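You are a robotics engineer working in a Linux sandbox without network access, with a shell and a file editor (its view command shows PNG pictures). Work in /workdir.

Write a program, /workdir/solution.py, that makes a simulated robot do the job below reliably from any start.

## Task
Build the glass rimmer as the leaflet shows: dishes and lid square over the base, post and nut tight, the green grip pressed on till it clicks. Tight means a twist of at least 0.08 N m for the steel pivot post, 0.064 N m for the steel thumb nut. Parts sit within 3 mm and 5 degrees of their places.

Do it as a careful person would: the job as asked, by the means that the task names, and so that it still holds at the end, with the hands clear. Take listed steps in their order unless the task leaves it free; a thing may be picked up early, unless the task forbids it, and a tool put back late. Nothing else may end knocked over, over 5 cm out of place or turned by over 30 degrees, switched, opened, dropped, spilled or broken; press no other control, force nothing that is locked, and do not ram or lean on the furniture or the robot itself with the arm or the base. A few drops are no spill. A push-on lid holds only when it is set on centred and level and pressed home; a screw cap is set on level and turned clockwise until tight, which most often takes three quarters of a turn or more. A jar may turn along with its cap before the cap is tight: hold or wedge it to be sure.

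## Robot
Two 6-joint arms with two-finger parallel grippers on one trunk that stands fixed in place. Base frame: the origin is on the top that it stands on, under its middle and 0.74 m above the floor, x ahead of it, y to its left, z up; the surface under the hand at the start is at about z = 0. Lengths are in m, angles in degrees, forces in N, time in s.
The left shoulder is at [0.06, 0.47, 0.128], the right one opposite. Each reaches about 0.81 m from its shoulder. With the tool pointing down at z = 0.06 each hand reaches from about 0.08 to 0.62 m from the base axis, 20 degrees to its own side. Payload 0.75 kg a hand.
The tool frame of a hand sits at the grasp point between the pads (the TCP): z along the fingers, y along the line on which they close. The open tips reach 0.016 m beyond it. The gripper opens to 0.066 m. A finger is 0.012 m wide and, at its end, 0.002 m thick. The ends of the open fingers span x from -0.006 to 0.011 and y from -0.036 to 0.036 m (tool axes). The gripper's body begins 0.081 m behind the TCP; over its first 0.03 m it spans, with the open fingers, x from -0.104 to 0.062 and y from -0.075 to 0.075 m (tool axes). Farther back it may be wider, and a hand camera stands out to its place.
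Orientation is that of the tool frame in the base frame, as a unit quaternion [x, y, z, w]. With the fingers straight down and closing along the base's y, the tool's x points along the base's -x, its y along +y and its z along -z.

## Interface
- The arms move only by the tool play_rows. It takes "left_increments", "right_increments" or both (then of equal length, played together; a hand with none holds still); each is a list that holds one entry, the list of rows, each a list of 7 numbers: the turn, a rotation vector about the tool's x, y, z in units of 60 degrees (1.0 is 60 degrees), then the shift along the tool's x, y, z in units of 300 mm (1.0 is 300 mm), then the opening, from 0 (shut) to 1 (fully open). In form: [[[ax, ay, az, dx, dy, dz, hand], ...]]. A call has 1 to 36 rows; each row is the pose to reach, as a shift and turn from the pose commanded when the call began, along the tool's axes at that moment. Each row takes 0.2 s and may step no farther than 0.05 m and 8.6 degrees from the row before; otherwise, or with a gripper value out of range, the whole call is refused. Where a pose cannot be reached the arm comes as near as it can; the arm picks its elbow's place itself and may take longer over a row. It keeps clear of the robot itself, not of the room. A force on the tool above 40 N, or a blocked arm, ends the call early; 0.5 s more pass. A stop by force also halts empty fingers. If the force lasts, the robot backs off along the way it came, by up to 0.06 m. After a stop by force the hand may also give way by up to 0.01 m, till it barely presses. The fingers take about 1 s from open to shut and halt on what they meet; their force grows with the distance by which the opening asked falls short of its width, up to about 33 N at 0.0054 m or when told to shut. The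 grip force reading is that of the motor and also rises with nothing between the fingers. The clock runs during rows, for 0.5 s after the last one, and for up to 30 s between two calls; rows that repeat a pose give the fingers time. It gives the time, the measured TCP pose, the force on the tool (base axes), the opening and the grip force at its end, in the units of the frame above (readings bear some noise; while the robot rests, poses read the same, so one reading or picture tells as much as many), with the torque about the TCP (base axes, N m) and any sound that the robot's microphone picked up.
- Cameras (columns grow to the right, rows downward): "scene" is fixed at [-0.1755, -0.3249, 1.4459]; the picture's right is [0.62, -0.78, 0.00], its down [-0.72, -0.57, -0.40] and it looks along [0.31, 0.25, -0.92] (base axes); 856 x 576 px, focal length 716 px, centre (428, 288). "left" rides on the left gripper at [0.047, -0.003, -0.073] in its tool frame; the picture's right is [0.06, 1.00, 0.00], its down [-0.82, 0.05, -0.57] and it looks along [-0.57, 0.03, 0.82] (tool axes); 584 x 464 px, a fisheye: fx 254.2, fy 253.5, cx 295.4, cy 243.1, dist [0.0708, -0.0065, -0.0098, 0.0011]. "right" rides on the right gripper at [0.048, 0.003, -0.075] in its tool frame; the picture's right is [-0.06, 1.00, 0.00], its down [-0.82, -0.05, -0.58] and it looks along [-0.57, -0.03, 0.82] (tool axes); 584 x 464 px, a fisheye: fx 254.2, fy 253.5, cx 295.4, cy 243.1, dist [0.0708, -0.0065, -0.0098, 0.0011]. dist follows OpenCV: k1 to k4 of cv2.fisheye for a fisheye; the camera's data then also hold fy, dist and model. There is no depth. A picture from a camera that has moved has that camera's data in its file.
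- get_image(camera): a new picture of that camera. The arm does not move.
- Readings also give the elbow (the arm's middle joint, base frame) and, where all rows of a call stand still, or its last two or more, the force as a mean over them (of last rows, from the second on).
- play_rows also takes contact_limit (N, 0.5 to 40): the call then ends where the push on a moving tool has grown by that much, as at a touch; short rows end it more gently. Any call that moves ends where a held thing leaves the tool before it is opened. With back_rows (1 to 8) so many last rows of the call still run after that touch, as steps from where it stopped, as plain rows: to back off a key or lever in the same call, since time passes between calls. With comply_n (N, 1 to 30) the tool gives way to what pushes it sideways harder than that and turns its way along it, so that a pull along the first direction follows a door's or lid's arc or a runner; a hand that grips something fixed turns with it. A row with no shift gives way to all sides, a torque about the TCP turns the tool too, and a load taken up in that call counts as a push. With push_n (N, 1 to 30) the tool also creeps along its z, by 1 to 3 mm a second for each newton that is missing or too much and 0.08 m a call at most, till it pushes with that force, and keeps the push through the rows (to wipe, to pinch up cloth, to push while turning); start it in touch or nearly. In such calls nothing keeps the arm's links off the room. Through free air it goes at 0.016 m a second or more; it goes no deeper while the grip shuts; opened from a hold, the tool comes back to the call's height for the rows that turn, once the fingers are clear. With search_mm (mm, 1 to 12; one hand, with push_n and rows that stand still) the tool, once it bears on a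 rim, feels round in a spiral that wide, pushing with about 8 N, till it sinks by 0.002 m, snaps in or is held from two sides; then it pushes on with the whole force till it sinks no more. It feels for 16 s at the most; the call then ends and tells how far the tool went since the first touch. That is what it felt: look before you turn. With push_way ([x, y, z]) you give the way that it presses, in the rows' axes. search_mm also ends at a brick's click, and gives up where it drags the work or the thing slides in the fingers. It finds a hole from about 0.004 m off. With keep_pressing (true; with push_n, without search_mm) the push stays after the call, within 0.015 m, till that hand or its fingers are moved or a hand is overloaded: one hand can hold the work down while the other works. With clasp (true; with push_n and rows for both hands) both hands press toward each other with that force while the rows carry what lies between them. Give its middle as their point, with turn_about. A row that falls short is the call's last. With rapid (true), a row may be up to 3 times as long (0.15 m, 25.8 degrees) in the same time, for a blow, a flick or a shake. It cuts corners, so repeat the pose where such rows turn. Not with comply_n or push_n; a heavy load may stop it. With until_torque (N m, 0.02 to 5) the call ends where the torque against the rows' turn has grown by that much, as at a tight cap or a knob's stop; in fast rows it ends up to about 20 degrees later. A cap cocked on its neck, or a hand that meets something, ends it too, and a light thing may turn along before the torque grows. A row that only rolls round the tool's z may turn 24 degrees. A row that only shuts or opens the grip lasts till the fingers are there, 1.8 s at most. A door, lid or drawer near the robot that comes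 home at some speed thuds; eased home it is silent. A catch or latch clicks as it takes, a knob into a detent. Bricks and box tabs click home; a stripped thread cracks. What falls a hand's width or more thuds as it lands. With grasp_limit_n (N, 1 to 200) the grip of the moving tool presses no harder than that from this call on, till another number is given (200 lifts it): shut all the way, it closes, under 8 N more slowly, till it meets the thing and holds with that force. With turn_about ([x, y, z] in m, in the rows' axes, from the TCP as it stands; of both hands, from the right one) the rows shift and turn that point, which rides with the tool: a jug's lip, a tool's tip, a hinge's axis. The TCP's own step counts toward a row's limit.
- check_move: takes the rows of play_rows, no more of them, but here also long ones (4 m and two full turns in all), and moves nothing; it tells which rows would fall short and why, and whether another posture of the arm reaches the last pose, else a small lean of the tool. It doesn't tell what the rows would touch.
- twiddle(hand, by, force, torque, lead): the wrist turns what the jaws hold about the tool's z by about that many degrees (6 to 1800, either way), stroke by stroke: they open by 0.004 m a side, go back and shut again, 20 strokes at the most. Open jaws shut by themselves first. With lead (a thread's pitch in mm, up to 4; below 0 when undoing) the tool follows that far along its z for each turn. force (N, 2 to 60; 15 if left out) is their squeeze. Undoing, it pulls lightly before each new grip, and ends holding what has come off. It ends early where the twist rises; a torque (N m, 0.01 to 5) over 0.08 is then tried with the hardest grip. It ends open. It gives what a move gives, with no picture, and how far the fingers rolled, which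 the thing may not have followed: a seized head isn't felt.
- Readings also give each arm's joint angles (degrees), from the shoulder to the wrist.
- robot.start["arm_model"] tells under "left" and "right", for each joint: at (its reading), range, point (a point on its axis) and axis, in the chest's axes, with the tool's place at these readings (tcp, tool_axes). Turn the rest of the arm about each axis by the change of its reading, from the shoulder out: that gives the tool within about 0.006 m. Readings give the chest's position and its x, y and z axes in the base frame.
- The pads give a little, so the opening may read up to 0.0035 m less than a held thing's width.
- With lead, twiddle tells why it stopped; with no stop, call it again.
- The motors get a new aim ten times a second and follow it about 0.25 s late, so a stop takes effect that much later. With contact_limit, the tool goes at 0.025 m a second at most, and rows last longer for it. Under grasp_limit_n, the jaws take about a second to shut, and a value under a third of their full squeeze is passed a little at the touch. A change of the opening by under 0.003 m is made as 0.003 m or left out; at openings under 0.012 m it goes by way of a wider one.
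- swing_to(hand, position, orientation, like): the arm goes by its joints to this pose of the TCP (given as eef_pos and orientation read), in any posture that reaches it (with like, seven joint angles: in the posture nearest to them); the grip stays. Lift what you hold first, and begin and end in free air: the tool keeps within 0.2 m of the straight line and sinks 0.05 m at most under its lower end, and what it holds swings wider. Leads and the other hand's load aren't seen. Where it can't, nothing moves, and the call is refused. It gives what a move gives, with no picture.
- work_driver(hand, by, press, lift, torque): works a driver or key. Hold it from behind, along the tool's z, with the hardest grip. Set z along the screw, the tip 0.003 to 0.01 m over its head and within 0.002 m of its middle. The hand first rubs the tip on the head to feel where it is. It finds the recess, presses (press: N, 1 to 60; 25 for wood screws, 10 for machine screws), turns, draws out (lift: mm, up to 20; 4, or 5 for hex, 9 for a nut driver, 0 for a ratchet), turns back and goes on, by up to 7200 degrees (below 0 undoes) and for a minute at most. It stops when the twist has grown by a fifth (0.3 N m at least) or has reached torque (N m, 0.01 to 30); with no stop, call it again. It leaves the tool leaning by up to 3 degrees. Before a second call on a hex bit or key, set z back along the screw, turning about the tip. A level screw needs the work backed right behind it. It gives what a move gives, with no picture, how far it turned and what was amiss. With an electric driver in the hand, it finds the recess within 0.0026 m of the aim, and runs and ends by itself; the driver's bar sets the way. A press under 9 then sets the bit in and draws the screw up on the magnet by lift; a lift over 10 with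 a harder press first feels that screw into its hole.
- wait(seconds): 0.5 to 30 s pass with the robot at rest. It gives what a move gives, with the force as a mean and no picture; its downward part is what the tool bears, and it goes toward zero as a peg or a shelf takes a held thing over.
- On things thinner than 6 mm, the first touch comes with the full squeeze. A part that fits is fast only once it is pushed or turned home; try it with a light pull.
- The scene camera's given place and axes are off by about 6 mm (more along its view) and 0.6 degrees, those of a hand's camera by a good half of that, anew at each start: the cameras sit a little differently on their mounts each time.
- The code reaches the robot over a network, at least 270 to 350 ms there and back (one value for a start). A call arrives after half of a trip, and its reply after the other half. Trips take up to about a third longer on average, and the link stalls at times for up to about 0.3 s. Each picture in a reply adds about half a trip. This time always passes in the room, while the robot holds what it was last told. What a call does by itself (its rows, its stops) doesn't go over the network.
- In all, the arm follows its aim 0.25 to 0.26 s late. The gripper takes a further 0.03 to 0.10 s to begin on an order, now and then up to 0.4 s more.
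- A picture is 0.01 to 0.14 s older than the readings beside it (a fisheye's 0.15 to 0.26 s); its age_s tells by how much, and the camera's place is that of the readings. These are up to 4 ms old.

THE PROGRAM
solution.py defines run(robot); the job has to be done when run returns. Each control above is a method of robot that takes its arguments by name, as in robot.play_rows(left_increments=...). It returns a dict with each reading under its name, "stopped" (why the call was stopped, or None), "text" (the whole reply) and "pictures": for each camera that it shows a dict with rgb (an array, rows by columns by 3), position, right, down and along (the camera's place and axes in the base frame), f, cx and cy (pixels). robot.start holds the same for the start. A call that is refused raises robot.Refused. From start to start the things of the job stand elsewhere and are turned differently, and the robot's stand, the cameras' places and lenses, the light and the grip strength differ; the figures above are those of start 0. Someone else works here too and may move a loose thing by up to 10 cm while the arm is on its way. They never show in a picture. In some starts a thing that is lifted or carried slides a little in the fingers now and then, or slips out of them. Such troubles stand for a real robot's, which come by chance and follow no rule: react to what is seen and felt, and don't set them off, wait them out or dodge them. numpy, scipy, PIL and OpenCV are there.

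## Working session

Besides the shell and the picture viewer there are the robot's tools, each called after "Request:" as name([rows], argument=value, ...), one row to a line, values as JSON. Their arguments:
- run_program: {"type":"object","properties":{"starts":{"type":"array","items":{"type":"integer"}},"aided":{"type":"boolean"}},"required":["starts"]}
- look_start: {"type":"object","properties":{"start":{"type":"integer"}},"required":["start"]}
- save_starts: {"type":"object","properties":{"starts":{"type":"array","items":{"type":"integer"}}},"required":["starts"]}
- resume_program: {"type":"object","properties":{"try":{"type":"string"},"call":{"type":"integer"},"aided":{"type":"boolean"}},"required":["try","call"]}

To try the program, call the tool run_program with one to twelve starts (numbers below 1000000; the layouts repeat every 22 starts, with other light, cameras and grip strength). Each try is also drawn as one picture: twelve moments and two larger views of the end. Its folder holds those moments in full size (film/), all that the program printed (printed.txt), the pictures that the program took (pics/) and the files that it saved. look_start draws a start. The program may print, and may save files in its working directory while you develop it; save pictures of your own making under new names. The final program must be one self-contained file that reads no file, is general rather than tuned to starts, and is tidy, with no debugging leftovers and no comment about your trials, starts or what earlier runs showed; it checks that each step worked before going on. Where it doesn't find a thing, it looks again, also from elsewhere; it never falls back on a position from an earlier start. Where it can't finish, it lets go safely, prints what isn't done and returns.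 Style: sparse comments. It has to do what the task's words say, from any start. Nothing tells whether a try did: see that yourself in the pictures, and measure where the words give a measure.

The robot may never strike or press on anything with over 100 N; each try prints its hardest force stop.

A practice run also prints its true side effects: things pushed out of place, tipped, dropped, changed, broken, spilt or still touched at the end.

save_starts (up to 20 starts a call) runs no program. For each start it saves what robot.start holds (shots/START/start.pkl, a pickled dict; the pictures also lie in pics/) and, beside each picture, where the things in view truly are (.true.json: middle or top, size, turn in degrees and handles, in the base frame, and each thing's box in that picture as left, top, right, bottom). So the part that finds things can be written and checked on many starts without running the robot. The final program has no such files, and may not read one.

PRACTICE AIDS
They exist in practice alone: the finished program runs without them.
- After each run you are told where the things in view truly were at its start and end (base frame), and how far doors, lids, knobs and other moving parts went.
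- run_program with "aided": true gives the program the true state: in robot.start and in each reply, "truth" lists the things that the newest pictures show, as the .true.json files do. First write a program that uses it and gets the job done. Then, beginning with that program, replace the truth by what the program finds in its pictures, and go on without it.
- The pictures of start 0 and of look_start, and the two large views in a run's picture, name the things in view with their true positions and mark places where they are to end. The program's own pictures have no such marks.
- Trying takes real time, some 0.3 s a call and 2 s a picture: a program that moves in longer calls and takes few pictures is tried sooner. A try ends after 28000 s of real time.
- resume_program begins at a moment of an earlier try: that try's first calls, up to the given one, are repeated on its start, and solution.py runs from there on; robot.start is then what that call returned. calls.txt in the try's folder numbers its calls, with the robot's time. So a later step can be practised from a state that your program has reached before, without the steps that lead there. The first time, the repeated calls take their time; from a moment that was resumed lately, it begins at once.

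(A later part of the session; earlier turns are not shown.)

```bash
cd /workdir && cat src/a_core.py src/b_vision.py
```

```text
"""Builds the glass rimmer with two soft arms, guided by their hand cameras."""
import numpy as np
import cv2
from scipy import ndimage
from scipy.spatial.transform import Rotation

EX, EY, EZ = np.eye(3)
DEG = np.pi / 180


class Trouble(Exception):
    pass


# ---------------------------------------------------------------- geometry

def rot(vec):
    return cv2.Rodrigues(np.asarray(vec, float))[0]


def rotvec(R):
    return Rotation.from_matrix(R).as_rotvec()


def frame(R=None, p=(0, 0, 0)):
    T = np.eye(4)
    if R is not None:
        T[:3, :3] = R
    T[:3, 3] = p
    return T


def inv(T):
    return frame(T[:3, :3].T, -T[:3, :3].T @ T[:3, 3])


def apply(T, points):
    return np.asarray(points, float) @ T[:3, :3].T + T[:3, 3]


def shifted(T, d):
    return frame(T[:3, :3], T[:3, 3] + d)


def turned(T, vec, about):
    R = rot(vec)
    return frame(R @ T[:3, :3], about + R @ (T[:3, 3] - about))


def norm(v):
    return float(np.linalg.norm(v))


def unit(v):
    return np.asarray(v, float) / max(norm(v), 1e-12)


def wrap(a):
    return (a + np.pi) % (2 * np.pi) - np.pi


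def heading(a):
    return np.array([np.cos(a), np.sin(a), 0.0])


def yaw_of(T):
    return float(np.arctan2(T[1, 0] - T[0, 1], T[0, 0] + T[1, 1]))


def tilt_of(T):
    return float(np.arccos(np.clip(T[2, 2], -1, 1)))


def swing(a, b):
    """The shortest turn that takes direction a to direction b."""
    c = np.cross(a, b)
    return unit(c) * np.arctan2(norm(c), np.dot(a, b))


def upright(p, yaw=0.0):
    return frame(rot(EZ * yaw), p)


def down(p, yaw=0.0, pitch=0.0):
    """Tool pose with the fingers down; the camera looks, and pitch leans them, towards yaw."""
    return frame(rot(EZ * yaw) @ rot(EY * (np.pi - pitch)), p)


def gap(A, B):
    return np.r_[B[:3, 3] - A[:3, 3], rotvec(B[:3, :3] @ A[:3, :3].T)]


def between(A, B, t):
    d = gap(A, B) * t
    return frame(rot(d[3:]) @ A[:3, :3], A[:3, 3] + d[:3])


class Chain:
    """Kinematics of one arm."""

    JOINTS = [0, 1, 3, 4, 5, 6]

    def __init__(self, start, side):
        model = start["arm_model"][side]
        chest = frame(np.array(start["chest axes"]).T, start["chest position"])
        pick = lambda key: np.array(model[key], float)[self.JOINTS]
        self.zero = pick("at") * DEG
        self.limits = pick("range") * DEG
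        self.points = apply(chest, pick("point"))
        self.axes = np.array([unit(chest[:3, :3] @ a) for a in pick("axis")])
        self.tool = chest @ frame(Rotation.from_matrix(np.array(model["tool_axes"]).T).as_matrix(), model["tcp"])

    def forward(self, q):
        R, t = np.eye(3), np.zeros(3)
        axes, points = np.empty((6, 3)), np.empty((6, 3))
        for i in range(6):
            axes[i], points[i] = R @ self.axes[i], R @ self.points[i] + t
            R = R @ rot(self.axes[i] * (q[i] - self.zero[i]))
            t = points[i] - R @ self.points[i]
        T = frame(R, t) @ self.tool
        return T, np.vstack([np.cross(axes, T[:3, 3] - points).T, axes.T])

    def inverse(self, T, q):
        q = np.array(q, float)
        for _ in range(40):
            now, J = self.forward(q)
            e = gap(now, T)
            if np.abs(e).max() < 2e-6:
                return q
            step = np.linalg.solve(J.T @ J + 1e-6 * np.eye(6), J.T @ e)
            q += step * min(1.0, 0.5 / np.abs(step).max())
        return None


# ---------------------------------------------------------------- pictures

class Shot:
    """A fisheye picture. pose is the camera's place; hidden marks pixels that show no scene."""

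    def __init__(self, picture):
        self.rgb = np.asarray(picture["rgb"])
        axes = np.array([picture[k] for k in ("right", "down", "along")], float).T
        self.pose = frame(Rotation.from_matrix(axes).as_matrix(), picture["position"])
        self.focal = np.array([picture["f"], picture.get("fy", picture["f"])], float)
        self.centre = np.array([picture["cx"], picture["cy"]], float) - 0.5
        self.dist = np.array(picture["dist"], float) if picture.get("model") == "fisheye" else None
        self.size = np.array(self.rgb.shape[1::-1])
        self.tone = np.sqrt(self.rgb.astype(np.float32) + 6) * 16
        self.hidden = np.zeros(self.rgb.shape[:2], np.uint8)
        self.layers = {}

    def bend(self, angle):
        a2, k = angle * angle, self.dist
        return angle * (1 + a2 * (k[0] + a2 * (k[1] + a2 * (k[2] + a2 * k[3]))))

    def pixels(self, local):
        if self.dist is None:
            return local[..., :2] / np.maximum(local[..., 2:], 1e-6) * self.focal + self.centre
        r = np.maximum(np.hypot(local[..., 0], local[..., 1]), 1e-9)
        angle = np.minimum(np.arctan2(r, local[..., 2]), 1.5)
        return local[..., :2] * (self.bend(angle) / r)[..., None] * self.focal + self.centre

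    def project(self, points):
        return self.pixels(apply(inv(self.pose), points))

    def rays(self, uv):
        m = (np.asarray(uv, float) - self.centre) / self.focal
        r = np.maximum(np.hypot(m[..., 0], m[..., 1]), 1e-9)
        table = np.linspace(0, 1.5, 600)
        angle = np.arctan(r) if self.dist is None else np.interp(r, self.bend(table), table)
        local = np.concatenate([m * (np.sin(angle) / r)[..., None], np.cos(angle)[..., None]], -1)
        return local @ self.pose[:3, :3].T

    def on_level(self, uv, z):
        d, eye = self.rays(uv), self.pose[:3, 3]
        return eye + d * ((z - eye[2]) / np.minimum(d[..., 2], -1e-3))[..., None]

    def sees(self, uv):
        ij = np.rint(uv).astype(int)
        inside = ((ij >= 2) & (ij < self.size - 2)).all(-1)
        ij = np.clip(ij, 0, self.size - 1)
        return inside & (self.hidden[ij[..., 1], ij[..., 0]] == 0)

    def smooth(self, sigma):
        if sigma not in self.layers:
            self.layers[sigma] = cv2.GaussianBlur(self.tone, (0, 0), sigma)
        return self.layers[sigma]


def sample(image, uv):
    uv = np.asarray(uv, np.float32)
    flat = uv.reshape(-1, 2)
    padded = np.zeros((-(-len(flat) // 1024) * 1024, 2), np.float32)
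    padded[:len(flat)] = flat
    out = cv2.remap(image, padded.reshape(-1, 1024, 2), None, cv2.INTER_LINEAR, borderMode=cv2.BORDER_REPLICATE)
    return out.reshape(len(padded), -1)[:len(flat)].reshape(uv.shape[:-1] + image.shape[2:])


class Shape:
    """Edges of a part, and the tubes that can hide them, in its own frame."""

    def __init__(self):
        self.edges = np.zeros((0, 7))
        self.rods = []
        self.tubes = []

    def add(self, points, tangents, weight):
        rows = np.c_[points, np.broadcast_to(tangents, points.shape), np.full(len(points), weight)]
        self.edges = np.vstack([self.edges, rows])
        return self

    def circle(self, x, radius, z, n, weight=1.0, arc=(-180, 180), y=0.0):
        a = (arc[0] + (np.arange(n) + 0.5) / n * (arc[1] - arc[0])) * DEG
        c, s = np.cos(a), np.sin(a)
        return self.add(np.c_[x + radius * c, y + radius * s, np.full(n, z)], np.c_[-s, c, 0 * a], weight)

    def line(self, a, b, n, weight=1.0):
        a, b = np.array(a, float), np.array(b, float)
        return self.add(a + (np.arange(n)[:, None] + 0.5) / n * (b - a), unit(b - a), weight)

    def tube(self, x, inner, outer, low, high, n=0, weight=1.0):
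        self.tubes.append((x, inner, outer, low, high))
        if n:
            self.rods.append((x, outer, low, high, n, weight))
        return self

    def joined(self, other, x=0.0, z=0.0):
        out = Shape()
        out.edges = np.vstack([self.edges, other.edges + [x, 0, z, 0, 0, 0, 0]])
        out.rods = self.rods + [(a + x, r, lo + z, hi + z, n, w) for a, r, lo, hi, n, w in other.rods]
        out.tubes = self.tubes + [(a + x, i, o, lo + z, hi + z) for a, i, o, lo, hi in other.tubes]
        return out

    def hides(self, points, eye, margin=-0.0004):
        d = eye - points
        dz = np.where(np.abs(d[:, 2]) < 1e-9, 1e-9, d[:, 2])
        flat = np.maximum((d[:, :2] ** 2).sum(1), 1e-12)
        out = np.zeros(len(points), bool)
        for x, inner, outer, low, high in self.tubes:
            ta, tb = (low - margin - points[:, 2]) / dz, (high + margin - points[:, 2]) / dz
            t0, t1 = np.maximum(np.minimum(ta, tb), 0), np.minimum(np.maximum(ta, tb), 1)
            p = points[:, :2] - (x, 0)
            radius = lambda t: np.hypot(*(p + d[:, :2] * t[:, None]).T)
            nearest = radius(np.minimum(np.maximum(-(p * d[:, :2]).sum(1) / flat, t0), t1))
            farthest = np.maximum(radius(t0), radius(t1))
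            out |= (t1 > t0) & (nearest < outer + margin) & (farthest > inner - margin if inner else True)
        return out

    def outline(self, eye):
        rows = [self.edges]
        for x, radius, low, high, n, weight in self.rods:
            dx, dy = eye[0] - x, eye[1]
            half = np.arccos(min(1.0, radius / max(np.hypot(dx, dy), 1e-9)))
            for a in np.arctan2(dy, dx) + np.array([half, -half]):
                block = np.tile([x + radius * np.cos(a), radius * np.sin(a), 0, 0, 0, 1, weight * (half > 0.5)], (n, 1))
                block[:, 2] = low + (np.arange(n) + 0.5) / n * (high - low)
                rows.append(block)
        return np.vstack(rows)


def visible_edges(shot, shape, T, blockers=()):
    """Rows of the shape's edges that the camera can see, with their pixels and normals there."""
    eye = shot.pose[:3, 3]
    local_eye = apply(inv(T), eye)
    rows = shape.outline(local_eye)
    world = apply(T, rows[:, :3])
    uv = shot.project(world)
    along = shot.project(world + rows[:, 3:6] @ T[:3, :3].T * 1e-4) - uv
    normal = along[:, ::-1] * (1, -1) / np.maximum(np.linalg.norm(along, axis=1), 1e-12)[:, None]
    keep = (rows[:, 6] > 0) & shot.sees(uv) & ~shape.hides(rows[:, :3], local_eye)
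    for other, pose in blockers:
        keep &= ~other.hides(apply(inv(pose), world), apply(inv(pose), eye), 0.001)
    return keep, rows, uv, normal


def edge_profiles(shot, uv, normal, reach, sigma):
    steps = np.arange(-reach - 1, reach + 1.01, 0.5)
    across = uv[:, None] + steps[None, :, None] * normal[:, None]
    side = (normal[:, ::-1] * (1, -1))[:, None]
    image = shot.smooth(sigma)
    colour = (sample(image, across) + sample(image, across + side) + sample(image, across - side)) / 3
    strength = np.linalg.norm(colour[:, 2:] - colour[:, :-2], axis=2)
    return steps[1:-1], strength * shot.sees(across)[:, 1:-1]


def nearest_edges(shot, uv, normal, reach):
    """Offset along each normal of the likeliest edge, and its strength."""
    steps, strength = edge_profiles(shot, uv, normal, reach, 0.6 if reach < 4 else 1.0)
    mid = strength[:, 1:-1]
    peak = (mid > strength[:, :-2]) & (mid >= strength[:, 2:]) & (strength[:, :-2] > 0) & (strength[:, 2:] > 0)
    merit = peak * mid / (mid + 12) * np.exp(-0.5 * (steps[1:-1] / (0.8 * reach)) ** 2)
    k, i = merit.argmax(1) + 1, np.arange(len(uv))
    a, b, c = strength[i, k - 1], strength[i, k], strength[i, k + 1]
    shift = np.clip(0.5 * (a - c) / np.minimum(a - 2 * b + c, -1e-6), -0.5, 0.5)
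    return steps[k] + 0.5 * shift, b * (merit.max(1) > 0)


class Fit:
    def __init__(self, pose, score=0.0, seen=0, spread=np.inf, information=None):
        self.pose, self.score, self.seen, self.spread, self.information = pose, score, seen, spread, information


def refine(shot, shape, T, slack, reaches=(6, 4, 3, 2, 2), prior=None, blockers=()):
    """Moves the pose till the shape's edges lie on the picture's. slack bounds its six freedoms round prior."""
    prior = T if prior is None else prior
    stiffness = np.diag(1 / np.square(slack)) if np.ndim(slack) == 1 else slack
    for reach in reaches:
        keep, rows, uv, normal = visible_edges(shot, shape, T, blockers)
        if keep.sum() < 8:
            return Fit(T)
        rows, uv, normal = rows[keep], uv[keep], normal[keep]
        offset, strength = nearest_edges(shot, uv, normal, reach)
        goal = uv + offset[:, None] * normal
        trust = rows[:, 6] * strength ** 2 / (strength ** 2 + 25)
        for _ in range(3):
            world = apply(T, rows[:, :3])
            now = shot.project(world)
            slope = np.stack([((shot.project(world + e * 1e-5) - now) * normal).sum(1) / 1e-5 for e in np.eye(3)], 1)
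            J = np.c_[slope, np.cross(world - T[:3, 3], slope)]
            miss = ((goal - now) * normal).sum(1)
            w = trust / (1 + (miss / (0.3 * reach)) ** 2) ** 2
            information = J.T @ (J * w[:, None])
            step = np.linalg.solve(information + stiffness, J.T @ (w * miss) + stiffness @ gap(T, prior))
            T = frame(rot(step[3:]) @ T[:3, :3], T[:3, 3] + step[:3])
    score = (trust * np.exp(-0.5 * (miss / 0.8) ** 2)).sum() / rows[:, 6].sum()
    return Fit(T, score, len(rows), np.sqrt((w * miss ** 2).sum() / max(w.sum(), 1e-9)), information)


def sweep(shot, shape, T, moves, sigma, blockers=()):
    """Edge support for each small move (shift and turn) of the pose."""
    keep, rows, uv, normal = visible_edges(shot, shape, T, blockers)
    if keep.sum() < 8:
        return np.zeros(len(moves))
    arm = rows[keep, :3] @ T[:3, :3].T
    turns = Rotation.from_rotvec(moves[:, 3:]).as_matrix()
    at = shot.project(T[:3, 3] + moves[:, None, :3] + arm @ turns.transpose(0, 2, 1))
    image, n = shot.smooth(sigma), normal[keep] * sigma
    t = n[:, ::-1] * (1, -1)
    step = lambda d: np.linalg.norm(sample(image, at + d) - sample(image, at - d), axis=2)
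    strength = np.maximum(step(n) - 1.5 * step(t), 0)
    return (strength / (strength + 15) * shot.sees(at)) @ rows[keep, 6] / rows[keep, 6].sum()


def lattice(*ranges):
    axes = [np.linspace(-r, r, 2 * int(round(r / s)) + 1) for r, s in ranges]
    return np.stack(np.meshgrid(*axes, indexing="ij"), -1).reshape(-1, len(ranges))
```

```bash
cd /workdir && cat tmp/exp.py tmp/geo.py tmp/kmod.py tmp/ortho.py tmp/mont.py
```

```text
import pickle,time
np.set_printoptions(precision=2,suppress=True,linewidth=170)
class Arm:
    BAND=np.array([.38,.6,.6,.6,.3,.36])*DEG
    def __init__(s,robot,side):
        s.robot,s.side=robot,side; s.chain=Chain(robot.start,side); s.read(robot.start)
        s.C=s.T.copy(); s.c=s.q.copy(); s.b=np.zeros(6); s.g=1.
    def read(s,r):
        s.r=r;h=s.side
        s.T=frame(Rotation.from_quat(r[h+'_orientation']).as_matrix(),r[h+'_eef_pos'])
        s.q=s.chain.inverse(s.T,np.array(r[h+'_joint angles'])[Chain.JOINTS]*DEG)
    def play(s,cs):
        full=[];last=s.c
        for c in cs:
            d=gap(s.chain.forward(last)[0],s.chain.forward(c)[0]);n=int(max(norm(d[:3])/.045,norm(d[3:])/(8*DEG)))+1
            full+=[last+(c-last)*k/n for k in range(1,n+1)];last=c
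        cs=full
        for i in range(0,len(cs),36):
            rows=[];Ci=inv(s.C)
            for c in cs[i:i+36]:
                T=s.chain.forward(c)[0];D=Ci@T
                rows.append([float(x) for x in(*(rotvec(D[:3,:3])/DEG/60),*(D[:3,3]/.3),s.g)])
            r=s.robot.play_rows(**{s.side+'_increments':[rows]});s.C=T;s.c=c;s.read(r)
            if r['stopped']: print('!!',r['stopped'])
    def seed(s,T):
        d=T[:3,3]-s.chain.points[0];a=np.arctan2(d[1],d[0])*s.chain.axes[0][2]
        q=np.array([a,.2,1.5,0,1.5,0.]);q=s.chain.inverse(T,q)
        if q is None: return None
        q=wrap(q)
        if (q<s.chain.limits[:,0]+.03).any() or (q>s.chain.limits[:,1]-.03).any() or q[4]<.3: return None
        return q
    def go(s,T,hold=1):
        q=s.seed(T)
        if q is None: print('unreachable',T[:3,3]); return False
        d=gap(s.T,T);n=int(max(norm(d[:3])/.03,norm(q-s.q)/(7*DEG)))+1
        sg=np.sign(q-s.q)*(np.abs(q-s.q)>.03*DEG)
        cs=[s.q+(q-s.q)*k/n+np.array([0,-.7,.1,.5,0,0])*DEG for k in range(1,n+1)]
        s.play(cs+[cs[-1]]*hold)
        off=s.c-s.q
        return True
    def wait(s,t): s.read(s.robot.wait(seconds=t))
def run(robot):
    LOG=[];FR=[];rng=np.random.default_rng(0)
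    T={x['name']:x for x in robot.start['truth']}
    A={h:Arm(robot,h) for h in('left','right')}
    def pic(a,tag):
        r=robot.get_image(camera=a.side); LOG.append(dict(tag=tag,side=a.side,pic=dict(r['pictures'][a.side]),q=a.q,c=a.c,T=a.T,g=a.r[a.side+'_grip_width'],truth=r['truth']))
    def mid(n):
        x=T[n];return np.array(x['centre'])-heading(x['yaw']*DEG)*(x['size'][0]/2-.06)
    A['right'].go(down([.3,-.35,.2]));A['left'].go(down([.3,.33,.2]))
    for h,sg in(('left',1),('right',-1)):
        a=A[h];P=down([.22,0,.13],-sg*1.2);a.go(P);q0=a.q.copy();b0=a.b.copy()
        c=a.c.copy()
        for sgn,n in((1,14),(-1,20),(1,20)):
            for i in range(n):
                c=c+sgn*DEG*np.array([.06,.12,.12,.07,.07,.07]);a.play([c]);FR.append((h,'stair',a.c,a.q,a.r[h+'_force'],a.r[h+'_wrist_torque']))
        for v in(.05,.1,.2,.4):
            for sgn in(-1,1):
                cs=[c+sgn*DEG*v*k*np.array([.5,1,1,.6,.6,.6]) for k in range(1,int(round(3.2/v))+1)][:72];c=cs[-1]
                a.play(cs);FR.append((h,f'ramp{v*sgn}',a.c,a.q,a.r[h+'_force'],a.r[h+'_wrist_torque']))
        a.b=np.zeros(6)
        m=mid('black rimmer base')
        for k in range(14):
            yaw=-sg*1.1+np.array([0,1,2,2.5,1.5,.5,-.5,-1.5,-2.5,-2,-1,0,0,0])[k]
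            z=rng.uniform(.06,.12)
            p=m*[1,1,0]+heading(yaw)*rng.uniform(.02,.045)+EZ*z+rng.uniform(-.015,.015,3)*[1,1,0]
            if a.go(down(p,yaw,0 if k<12 else .3*(k-11)),2): pic(a,'black rimmer base')
        a.go(down([.3,.33*sg,.2]))
        for n in (['red spice dish','pink sugar dish'] if sg>0 else ['white salt dish','black rimmer lid']):
            m=mid(n);d=m-a.chain.points[0];y0=np.arctan2(d[1],d[0])
            a.go(down(m*[1,1,0]+EZ*.19+heading(y0)*.04,y0))
            for yaw in (0,-.8,.8) if sg>0 else (0,.8,1.6):
                if a.go(down(m*[1,1,0]+heading(y0+yaw)*.03+EZ*(.09 if sg>0 else .1),y0+yaw),2): pic(a,n)
            a.go(down(m*[1,1,0]+EZ*.19+heading(y0)*.04,y0))
        a.go(down([.3,.33*sg,.2]))
        a.go(down([.36,.08*sg,.06],-sg*1.0))
        for g in(1,.7,.4,.2,0,1):
            a.g=g;a.play([a.c]*6);pic(a,'fingers')
        a.go(down([.3,.33*sg,.2]))
    pickle.dump((dict(robot.start),LOG,FR),open('log.pkl','wb'))
exec(open('/workdir/tmp/ortho.py').read())
np.set_printoptions(precision=2,suppress=True,linewidth=190)
from scipy.optimize import least_squares
def overlay(shot,shape,T,im=None,col=(0,255,0),sc=2,blockers=()):
    if im is None:
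        im=bright(shot.rgb[...,::-1].copy(),.7); im[shot.hidden>0]//=2; im=cv2.resize(im,None,fx=sc,fy=sc,interpolation=cv2.INTER_CUBIC)
    keep,rows,uv,n=visible_edges(shot,shape,T,blockers)
    for p in uv[keep]: cv2.circle(im,tuple(np.rint(((p+.5)*sc-.5)*8).astype(int).tolist()),6,col,-1,cv2.LINE_AA,3)
    return im
def crop(im,shot,shape,T,sc=2,n=450):
    uv=shot.project(apply(T,shape.edges[:,:3]))*sc;c=(uv.min(0)+uv.max(0))/2;r=min((uv.max(0)-uv.min(0)).max()/2*1.1+8,500)
    M=np.array([[n/2/r,0,n/2-c[0]*n/2/r],[0,n/2/r,n/2-c[1]*n/2/r]])
    return cv2.warpAffine(im,M,(n,n),flags=cv2.INTER_AREA)[::-1,::-1].copy()
def darkmask(pics):
    m=np.max([cv2.GaussianBlur(p['rgb'].max(2),(0,0),1) for p in pics],0)
    a=np.mean([p['rgb'].mean(2) for p in pics],0)
    return cv2.dilate((a<62).astype(np.uint8),np.ones((9,9),np.uint8))
def bundle(items,make,g0,free,rounds=3,reach=2):
    # items: list of [shot,T]; make(g)->Shape
    g=dict(g0)
    for it in range(rounds):
        M=[]
        for x in items:
            f=refine(x[0],make(g),x[1],[.01]*3+[.1]*3,(3,2,2));x[1]=f.pose
            keep,rows,uv,n=visible_edges(x[0],make(g),x[1]);off,st=nearest_edges(x[0],uv[keep],n[keep],reach)
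            M.append((keep,uv[keep]+off[:,None]*n[keep],n[keep],st**2/(st**2+25)*rows[keep,6]))
        for k in range(4):
            H=np.eye(len(free))/.002**2;b=np.array([g0[f]-g[f] for f in free])/.002**2;back=[]
            shapes=[make(g)]+[make({**g,f:g[f]+1e-5}) for f in free]
            for (s,T),(keep,goal,n,w) in zip(items,M):
                eye=apply(inv(T),s.pose[:3,3])
                R=[((goal-s.project(apply(T,sh.outline(eye)[keep,:3])))*n).sum(1) for sh in shapes]
                world=apply(T,shapes[0].outline(eye)[keep,:3]);now=s.project(world)
                slope=np.stack([((s.project(world+e*1e-5)-now)*n).sum(1)/1e-5 for e in np.eye(3)],1)
                J=np.c_[slope,np.cross(world-T[:3,3],slope)];G=np.array([(R[0]-r)/1e-5 for r in R[1:]]).T
                W=w/(1+(R[0]/.6)**2)**2
                A=J.T@(J*W[:,None])+np.diag([1e4]*3+[1e2]*3);B=J.T@(G*W[:,None]);a=J.T@(W*R[0])
                H+=G.T@(G*W[:,None])-B.T@np.linalg.solve(A,B);b+=G.T@(W*R[0])-B.T@np.linalg.solve(A,a);back.append((A,B,a))
            d=np.linalg.solve(H,b)
            for f,x in zip(free,d): g[f]+=x
            for x,(A,B,a) in zip(items,back):
                s=np.linalg.solve(A,a-B@d);x[1]=frame(rot(s[3:])@x[1][:3,:3],x[1][:3,3]+s[:3])
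    sd=np.sqrt(np.diag(np.linalg.inv(H)))
    print({f:f'{g[f]*1e3:.2f}({e*1e3:.2f})' for f,e in zip(free,sd)})
    return g
def base_shape(g):
    s=Shape().circle(0,.06,g['h'],90).circle(0,g['ri'],g['h'],40,.4).circle(0,.06,0,70,arc=(24,336)).circle(0,g['rf'],g['floor'],40,.4).tube(0,g['ri'],.06,0,g['h'],4)
    w,e,r=g['w'],g['end'],g['r']
    for z in(0,g['t']):
        for y in(-1,1):
            s.line((.060,y*w,z),(e-r,y*w,z),7).circle(e-r,r,z,6,arc=(0,90) if y>0 else (-90,0),y=y*(w-r))
        s.line((e,r-w,z),(e,w-r,z),3)
    s.tube(.080,0,.0185,0,g['t']).tube(.068,0,.0185,0,g['t']).tube(0,0,.06,0,g['floor'])
    s.tube(g['sx'],0,g['sr'],g['t'],g['sh']-.001,4).circle(g['sx'],g['sr']-.0005,g['sh']-.0005,10)
    return s
GB=dict(h=.026,ri=.057,rf=.0565,floor=.005,w=.019,end=.099,r=.014,t=.006,sx=.08,sr=.004,sh=.018)
def dish_shape(g):
    s=Shape().circle(0,.06,g['h'],90).circle(0,g['ri'],g['h'],50,.6).circle(0,.06,0,70,arc=(12,348)).tube(0,g['ri'],.06,0,g['h'],4).tube(0,0,.06,0,.003)
    for z in(g['z0'],g['z1']):
        s.circle(g['x'],g['ro'],z,24,arc=(-135,135)).circle(g['x'],g['rh'],z,16)
        for y in(-1,1): s.line((.06,y*g['w'],z),(.067,y*g['w'],z),3)
    s.tube(g['x'],g['rh'],g['ro'],g['z0'],g['z1']).tube(.063,0,.0095,g['z0'],g['z1'])
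    return s
GD=dict(h=.022,ri=.057,z0=0,z1=.01,x=.08,ro=.016,rh=.0075,w=.01)
def lid_shape(g):
    s=Shape().circle(0,.06,g['h'],90,arc=(12,348)).circle(0,.06,0,70,arc=(12,348)).tube(0,0,.06,0,g['h'])
    for z in(0,g['z1']):
        s.circle(g['x'],g['ro'],z,24,arc=(-135,135)).circle(g['x'],g['rh'],z,16)
        for y in(-1,1): s.line((.06,y*g['w'],z),(.067,y*g['w'],z),3)
    s.tube(g['x'],g['rh'],g['ro'],0,g['z1']).tube(.063,0,.0095,0,g['z1'])
    s.tube(0,0,g['br'],g['h'],g['bh'],3).circle(0,g['br'],g['bh'],20).circle(0,g['br'],g['h'],20).tube(0,0,g['pr'],g['bh'],.025,3).circle(0,g['pr']-.0005,.0255,10)
    return s
GL=dict(h=.004,z1=.008,x=.08,ro=.016,rh=.0075,w=.01,br=.011,bh=.015,pr=.005)
def true_pose(x):
    p=np.array(x['centre'])-heading(x['yaw']*DEG)*(x['size'][0]/2-.06);p[2]=x['foot_top_z'][0]
    return upright(p,x['yaw']*DEG)
def coarse(s,sh,T):
    mv=lattice((.018,.003),(.018,.003),(.009,.0045));mv=np.c_[mv,np.zeros((len(mv),3))]
    sc=sweep(s,sh,T,mv,3);best=None
    for i in np.argsort(-sc)[:3]:
        f=refine(s,sh,shifted(T,mv[i,:3]),[.01]*3+[.07]*3,(10,8,6,4,3,2,2))
        m2=np.zeros((41,6));m2[:,3:]=np.linspace(-.17,.17,41)[:,None]*f.pose[:3,2];j=sweep(s,sh,f.pose,m2,1.5).argmax()
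        f=refine(s,sh,turned(f.pose,m2[j,3:],f.pose[:3,3]),[.01]*3+[.07]*3,(4,3,2,2))
        if best is None or f.score>best.score:best=f
    return best
def board_shape(sx,sy):
    s=Shape();c=[(sx/2,sy/2),(-sx/2,sy/2),(-sx/2,-sy/2),(sx/2,-sy/2)]
    for a,b in zip(c,c[1:]+c[:1]): s.line((*a,.009),(*b,.009),40)
    return s
def ring_shape(ro,ri,h,n):
    return Shape().circle(0,ro,h,n).circle(0,ro,0,n).circle(0,ri,h,n//2).tube(0,ri,ro,0,h,2)
def scene_parts(truth):
    out=[]
    for x in truth:
        n=x['name']
        if x.get('tilt',1): continue
        P=upright([*x['centre'][:2],x['foot_top_z'][0]],x['yaw']*DEG)
        if 'board' in n: out.append((board_shape(*x['size'][:2]),P))
        elif 'base' in n: out.append((base_shape(GB),true_pose(x)))
        elif 'dish' in n: out.append((dish_shape(GD),true_pose(x)))
        elif 'rimmer lid' in n: out.append((lid_shape(GL),true_pose(x)))
        elif 'sponge' in n: out.append((ring_shape(.052,.026,.017,50),P))
        elif 'spacer' in n: out.append((ring_shape(.013,.0075,.012,14),P))
    return out
def scene_shape(shot,parts,W):
    S=Shape()
    for i,(sh,T) in enumerate(parts):
        keep,rows,uv,n=visible_edges(shot,sh,W@T,[(a,W@b) for j,(a,b) in enumerate(parts) if j!=i])
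        r=rows[keep];S.edges=np.vstack([S.edges,np.c_[apply(T,r[:,:3]),r[:,3:6]@T[:3,:3].T,r[:,6]]])
    return S
def scene_fit(s,parts,W0s):
    best=None;eye=s.pose[:3,3]
    for W in W0s:
        for reaches in((14,10,8),(6,4),(3,2,2)):
            S=scene_shape(s,parts,W);o=apply(inv(W),eye);S.edges[:,:3]-=o
            f=refine(s,S,W@frame(None,o),[.02]*3+[.1]*3,reaches);W=f.pose@frame(None,-o)
        if best is None or f.score>best[0].score: best=(f,W,S)
    return best
exec(open('/workdir/tmp/geo.py').read())
def moments(ch,q):
    T,J=ch.forward(q)
    # gravity moments of masses at elbow, wrist and hand
    hand=T[:3,3]-.1*T[:3,2];wrist=T[:3,3]-.2*T[:3,2]
    def tau(p): return -(J[2]+np.cross(J[3:].T,p-T[:3,3])[:,2])
    th,tw=tau(hand),tau(wrist)
    return np.array([0,tw[1]*.6+th[1]*.4,tw[2]*.5+th[2]*.5,th[3],th[4],0])
def model(ch,x,q,mount):
    qq=q+x[:6]+moments(ch,q)*np.r_[0,x[12:16],0]
    B=frame(rot(x[16:19]),x[19:22]);S=frame(None,ch.points[0])
    return S@B@inv(S)@ch.forward(qq)[0]@mount@frame(rot(x[9:12]),x[6:9])
SIG=np.r_[[.03]*6,[.004]*3,[.006]*3,[.06]*4,[1e-5]*3,[1e-5]*3]
def fitmodel(ch,E,mount,SIG=SIG):
    def res(x):
        r=[]
        for e in E:
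            g=gap(model(ch,x,e['qc'],mount),e['W']@e['cam']);r.append(g/np.r_[[.0007]*3,[.004]*3])
        return np.r_[np.concatenate(r),x/SIG]
    o=least_squares(res,np.zeros(len(SIG)),x_scale=SIG,loss='cauchy',f_scale=2)
    return o.x
if __name__=='__main__':
  C=pickle.load(open('/workdir/tmp/cal2.pkl','rb'))
  for st in(1,23,27,9):
    start,LOG,FR=pickle.load(open(f'/workdir/runs/007_start{st}/log.pkl','rb'));parts=scene_parts(start['truth'])
    for h in('left','right'):
        ch=Chain(start,h);E=[c for c in C if c['st']==st and c['h']==h]
        ms=[inv(e['T'])@e['cam'] for e in E];mount=between(ms[0],ms[0],0);g=np.mean([gap(ms[0],m) for m in ms],0);mount=frame(rot(g[3:])@ms[0][:3,:3],ms[0][:3,3]+g[:3])
        for e in E: e['qc']=ch.inverse(e['cam']@inv(mount),e['q']);e['mount']=mount
        m=darkmask([e['pic'] for e in LOG if e['side']==h and e['g']>.064 and e['tag']!='black rimmer base'])
        for it in range(3):
            x=fitmodel(ch,[e for e in E if e['score']>=np.median([a['score'] for a in E])],mount)
            for e in E:
                s=Shot([l for l in LOG if np.allclose(l['q'],e['q'])][0]['pic']);s.hidden=m
                W=e['cam']@inv(model(ch,x,e['qc'],mount));f,W,S=scene_fit(s,parts,[W,inv(e['W'])]);e['W']=inv(W);e['score']=f.score
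        x=fitmodel(ch,[e for e in E if e['score']>.85*np.percentile([a['score'] for a in E],75)],mount)
        R=np.array([gap(model(ch,x,e['qc'],mount),e['W']@e['cam']) for e in E if e['score']>.85*np.percentile([a['score'] for a in E],75)])
        print(st,h,len(R),'/',len(E),'off',x[:6]/DEG,'cam',x[6:9]*1e3,x[9:12]/DEG,'k',x[12:16]/DEG,'\n     rms',R.std(0)[:3]*1e3,R.std(0)[3:]/DEG,'max',np.abs(R).max(0)[:3]*1e3,np.abs(R).max(0)[3:]/DEG)
        if st==27:
            for e in E: g=gap(model(ch,x,e['qc'],mount),e['W']@e['cam']);print('     ',e['k'],np.round(e['q']/DEG).astype(int),g[:3]*1e3,g[3:]/DEG,round(e['score'],2))
  pickle.dump(C,open('/workdir/tmp/cal3.pkl','wb'))
import pickle,sys
sys.path.insert(0,'/workdir/tmp')
exec(open('/workdir/src/a_core.py').read()+open('/workdir/src/b_vision.py').read())
from plot import *
def pin(shot,target,fov,n=600,up=EZ):
    eye=shot.pose[:3,3];z=unit(np.array(target)-eye);x=unit(np.cross(z,up));y=np.cross(z,x)
    t=np.linspace(-1,1,n)*np.tan(fov*DEG/2);U,V=np.meshgrid(t,t)
    P=eye+z+U[...,None]*x+V[...,None]*y
    return cv2.remap(shot.rgb[...,::-1].copy(),shot.project(P).astype(np.float32),None,cv2.INTER_CUBIC)
def bright(im,g=.6): return (255*(im/255.)**g).astype(np.uint8)
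import sys,cv2,numpy as np
# usage: mont.py out cols scale files...
out,cols,sc=sys.argv[1],int(sys.argv[2]),float(sys.argv[3])
ims=[]
for f in sys.argv[4:]:
    im=cv2.imread(f)
    if 'left' in f.split('/')[-1] or 'right' in f.split('/')[-1]: im=im[::-1,::-1].copy()
    im=cv2.resize(im,(int(584*sc),int(464*sc)),interpolation=cv2.INTER_CUBIC if sc>1 else cv2.INTER_AREA)
    cv2.putText(im,f.split('/')[-1][:-4],(3,14),0,.5,(0,255,255),1)
    ims.append(im)
while len(ims)%cols: ims.append(ims[0]*0)
cv2.imwrite(out,np.vstack([np.hstack(ims[i:i+cols]) for i in range(0,len(ims),cols)]))
```

View /workdir/tmp/lay0.png

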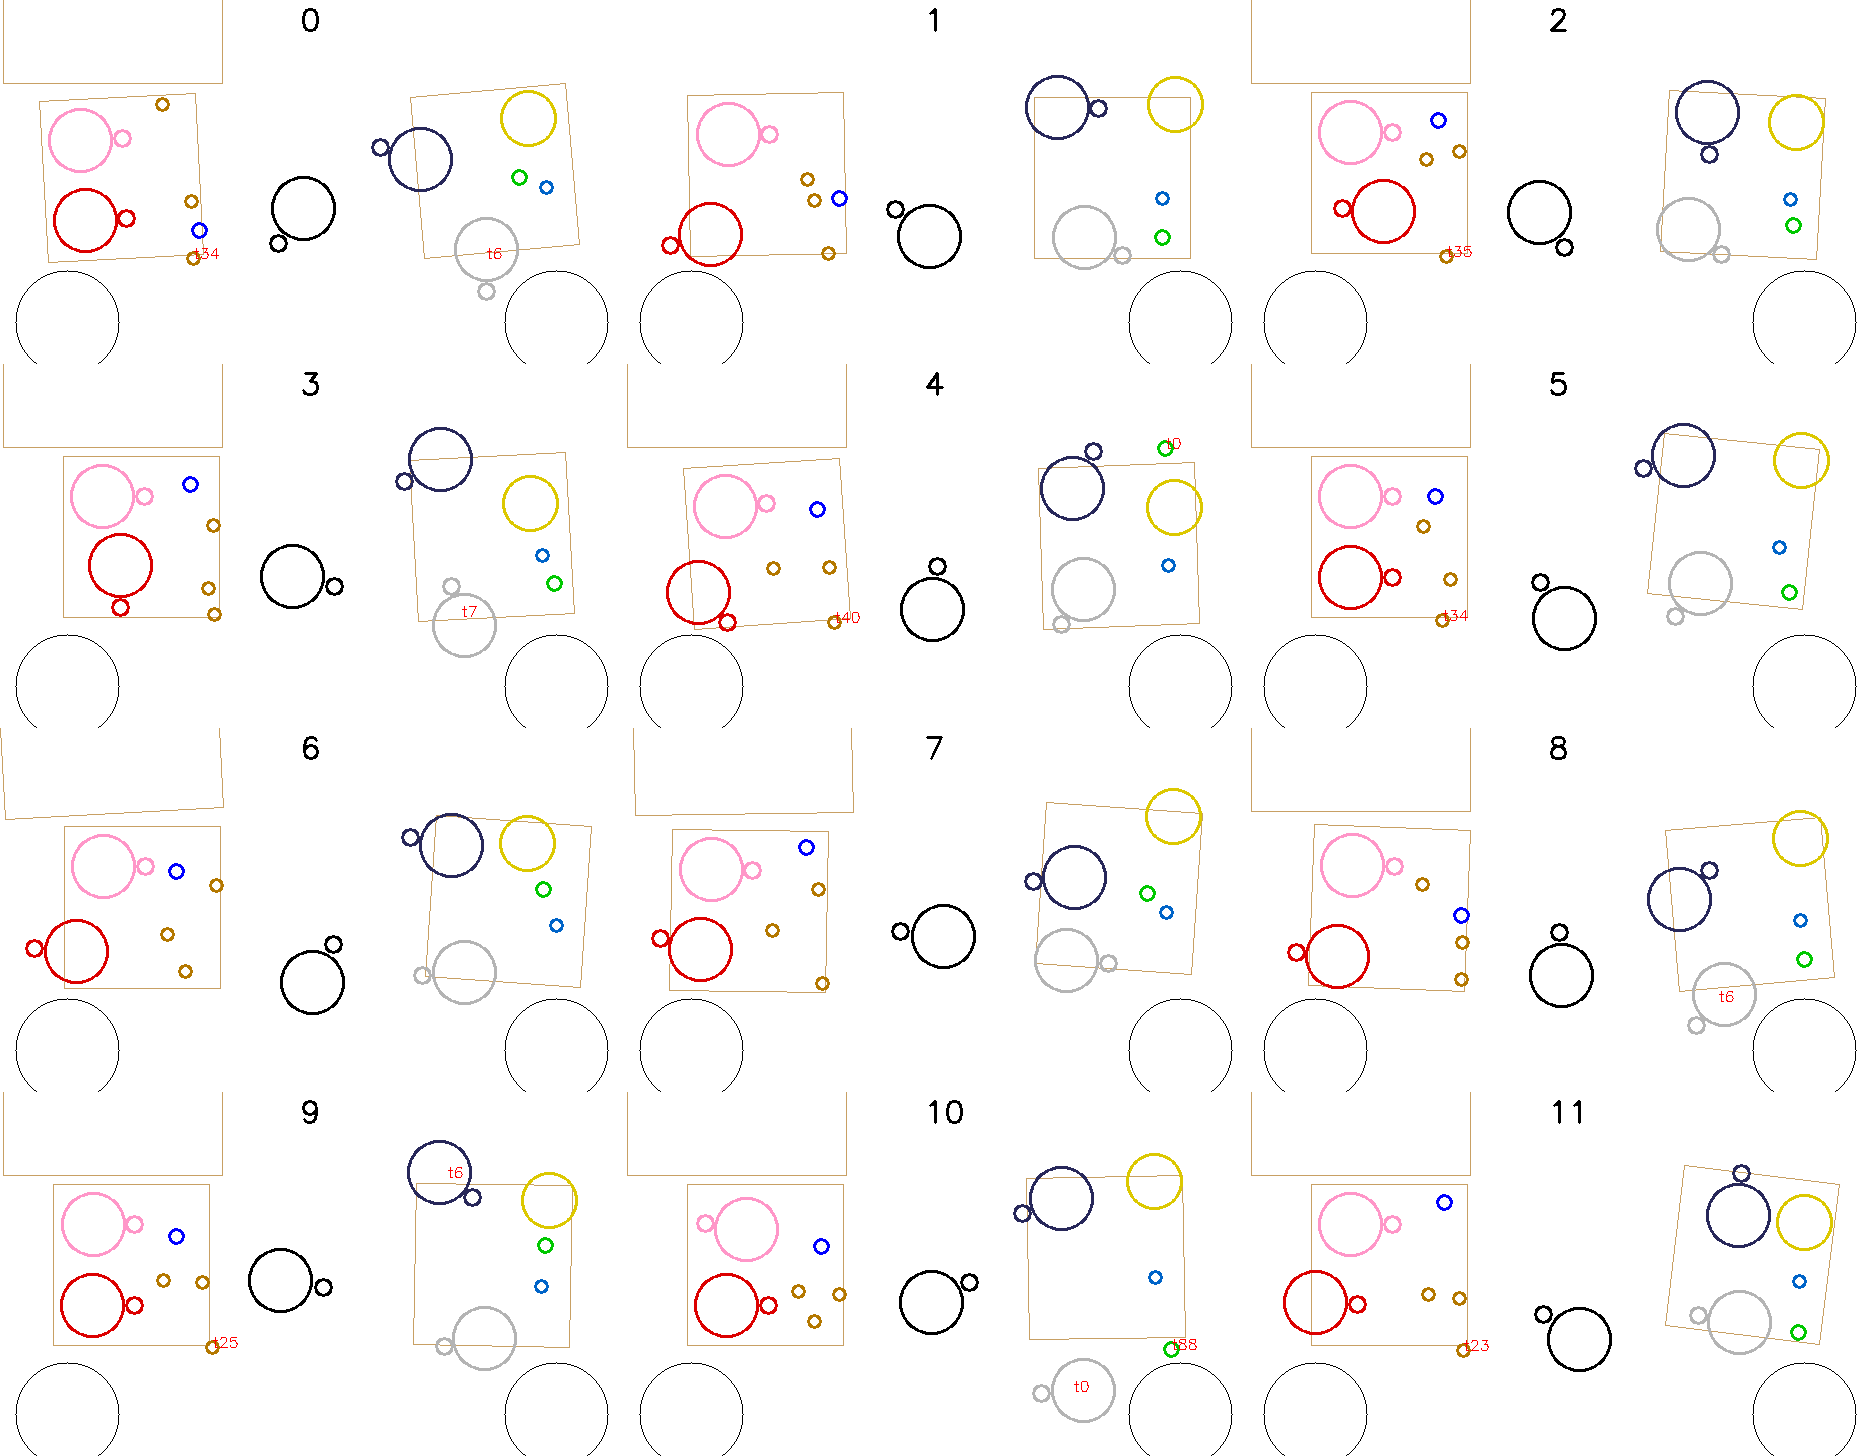

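```bash
cd /workdir && ls runs/004_start1/pics | head -40; ls start0/pics; cat shots/0/pics/000_scene.true.json 2>/dev/null | head -c 5000; ls shots/0 shots/0/*
```

```text
000_left.json
000_left.png
000_right.json
000_right.png
000_scene.json
000_scene.png
002_left.json
002_left.png
004_left.json
004_left.png
007_left.json
007_left.png
014_left.json
014_left.png
019_left.json
019_left.png
022_left.json
022_left.png
028_right.json
028_right.png
032_right.json
032_right.png
036_right.json
036_right.png
038_right.json
038_right.png
042_right.json
042_right.png
043_scene.json
043_scene.png
000_left.json
000_left.png
000_right.json
000_right.png
000_scene.json
000_scene.png
{"time_s": 0.0, "things": [{"name": "black rimmer base", "centre": [0.263, 0.028, 0.013], "size": [0.159, 0.12, 0.026], "yaw": 144.0, "tilt": 0, "foot_top_z": [0.0, 0.026], "box": [387, 286, 461, 342]}, {"name": "yellow sponge ring", "centre": [0.453, -0.416, 0.018], "size": [0.104, 0.104, 0.017], "yaw": -59.0, "tilt": 0, "foot_top_z": [0.009, 0.026], "box": [621, 350, 674, 400]}, {"name": "white salt dish", "centre": [0.182, -0.336, 0.019], "size": [0.156, 0.12, 0.022], "yaw": 179.0, "tilt": 6, "foot_top_z": [-0.001, 0.038], "box": [513, 431, 551, 486]}, {"name": "brass spacer", "centre": [0.48, 0.288, 0.015], "size": [0.026, 0.026, 0.012], "yaw": -90.0, "tilt": 0, "foot_top_z": [0.009, 0.021]}, {"name": "pink sugar dish", "centre": [0.411, 0.427, 0.02], "size": [0.156, 0.12, 0.022], "yaw": -87.0, "tilt": 0, "foot_top_z": [0.009, 0.031], "box": [299, 164, 351, 189]}, {"name": "brass spacer", "centre": [0.293, 0.231, 0.015], "size": [0.026, 0.026, 0.012], "yaw": -86.0, "tilt": 0, "foot_top_z": [0.009, 0.021], "box": [355, 246, 367, 259]}, {"name": "red spice dish", "centre": [0.256, 0.418, 0.02], "size":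 [0.156, 0.12, 0.022], "yaw": -87.0, "tilt": 0, "foot_top_z": [0.009, 0.031], "box": [255, 187, 317, 239]}, {"name": "brass spacer", "centre": [0.183, 0.227, 0.012], "size": [0.026, 0.026, 0.012], "yaw": -14.0, "tilt": 34, "foot_top_z": [-0.002, 0.026], "box": [323, 283, 337, 295]}, {"name": "black rimmer lid", "centre": [0.378, -0.191, 0.022], "size": [0.156, 0.12, 0.026], "yaw": 72.0, "tilt": 0, "foot_top_z": [0.009, 0.035], "box": [514, 307, 571, 371]}, {"name": "steel pivot post", "centre": [0.319, -0.45, 0.062], "size": [0.024, 0.024, 0.107], "yaw": -175.0, "tilt": 0, "foot_top_z": [0.009, 0.116], "box": [619, 423, 642, 442]}, {"name": "steel thumb nut", "centre": [0.237, 0.216, 0.018], "size": [0.03, 0.03, 0.017], "yaw": 139.0, "tilt": 0, "foot_top_z": [0.009, 0.026], "box": [343, 266, 357, 280]}, {"name": "green lid grip", "centre": [0.339, -0.399, 0.019], "size": [0.028, 0.028, 0.02], "yaw": -161.0, "tilt": 0, "foot_top_z": [0.009, 0.03], "box": [603, 404, 618, 419]}, {"name": "left rimmer board", "centre": [0.337, 0.366, 0.005], "size": [0.3, 0.31, 0.009], "yaw": -87.0, "tilt": 0, "foot_top_z": [0.0, 0.009], "box": [237, 164, 422, 293]}, {"name": "right rimmer board", "centre": [0.351, -0.352, 0.011], "size": [0.3, 0.31, 0.021], "yaw": -85.0, "tilt": 0, "foot_top_z": [0.0, 0.021], "box": [492, 300, 692, 501]}, {"name": "rimmer leaflet", "centre": [0.616, 0.383, 0.133], "size": [0.42, 0.193, 0.265], "yaw": -90.0, "tilt": 0, "foot_top_z": [0.0, 0.265], "box": [312, 0, 495, 201]}]}shots/0/start.pkl

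shots/0:
pics
start.pkl

shots/0/pics:
000_left.json
000_left.png
000_left.true.json
000_right.json
000_right.png
000_right.true.json
000_scene.json
000_scene.png
000_scene.true.json
```

View /workdir/start0/pics/000_scene.png

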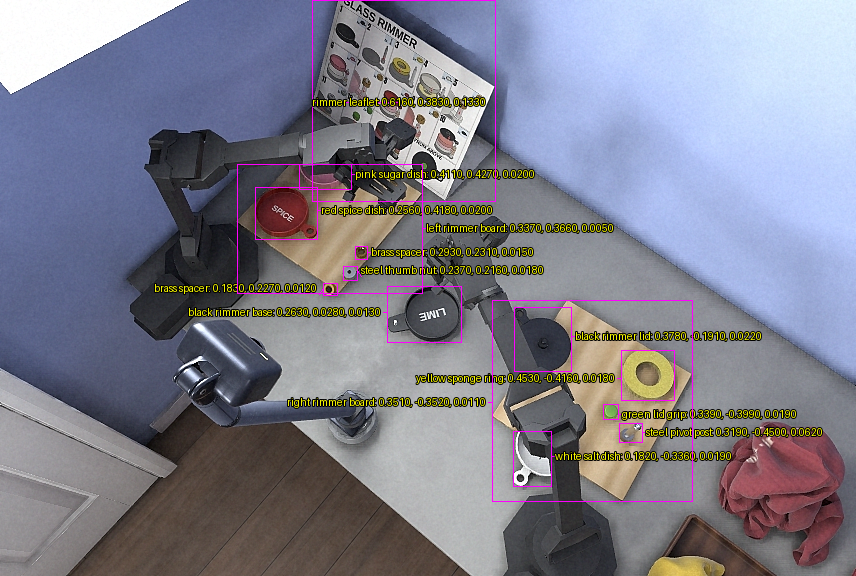

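```bash
cd /workdir && python tmp/mont.py tmp/a.png 3 1.0 runs/004_start1/pics/0{02,14,19,22}_left.png runs/004_start1/pics/0{28,32,36,38,42}_right.png
```

```text
(no output)
```

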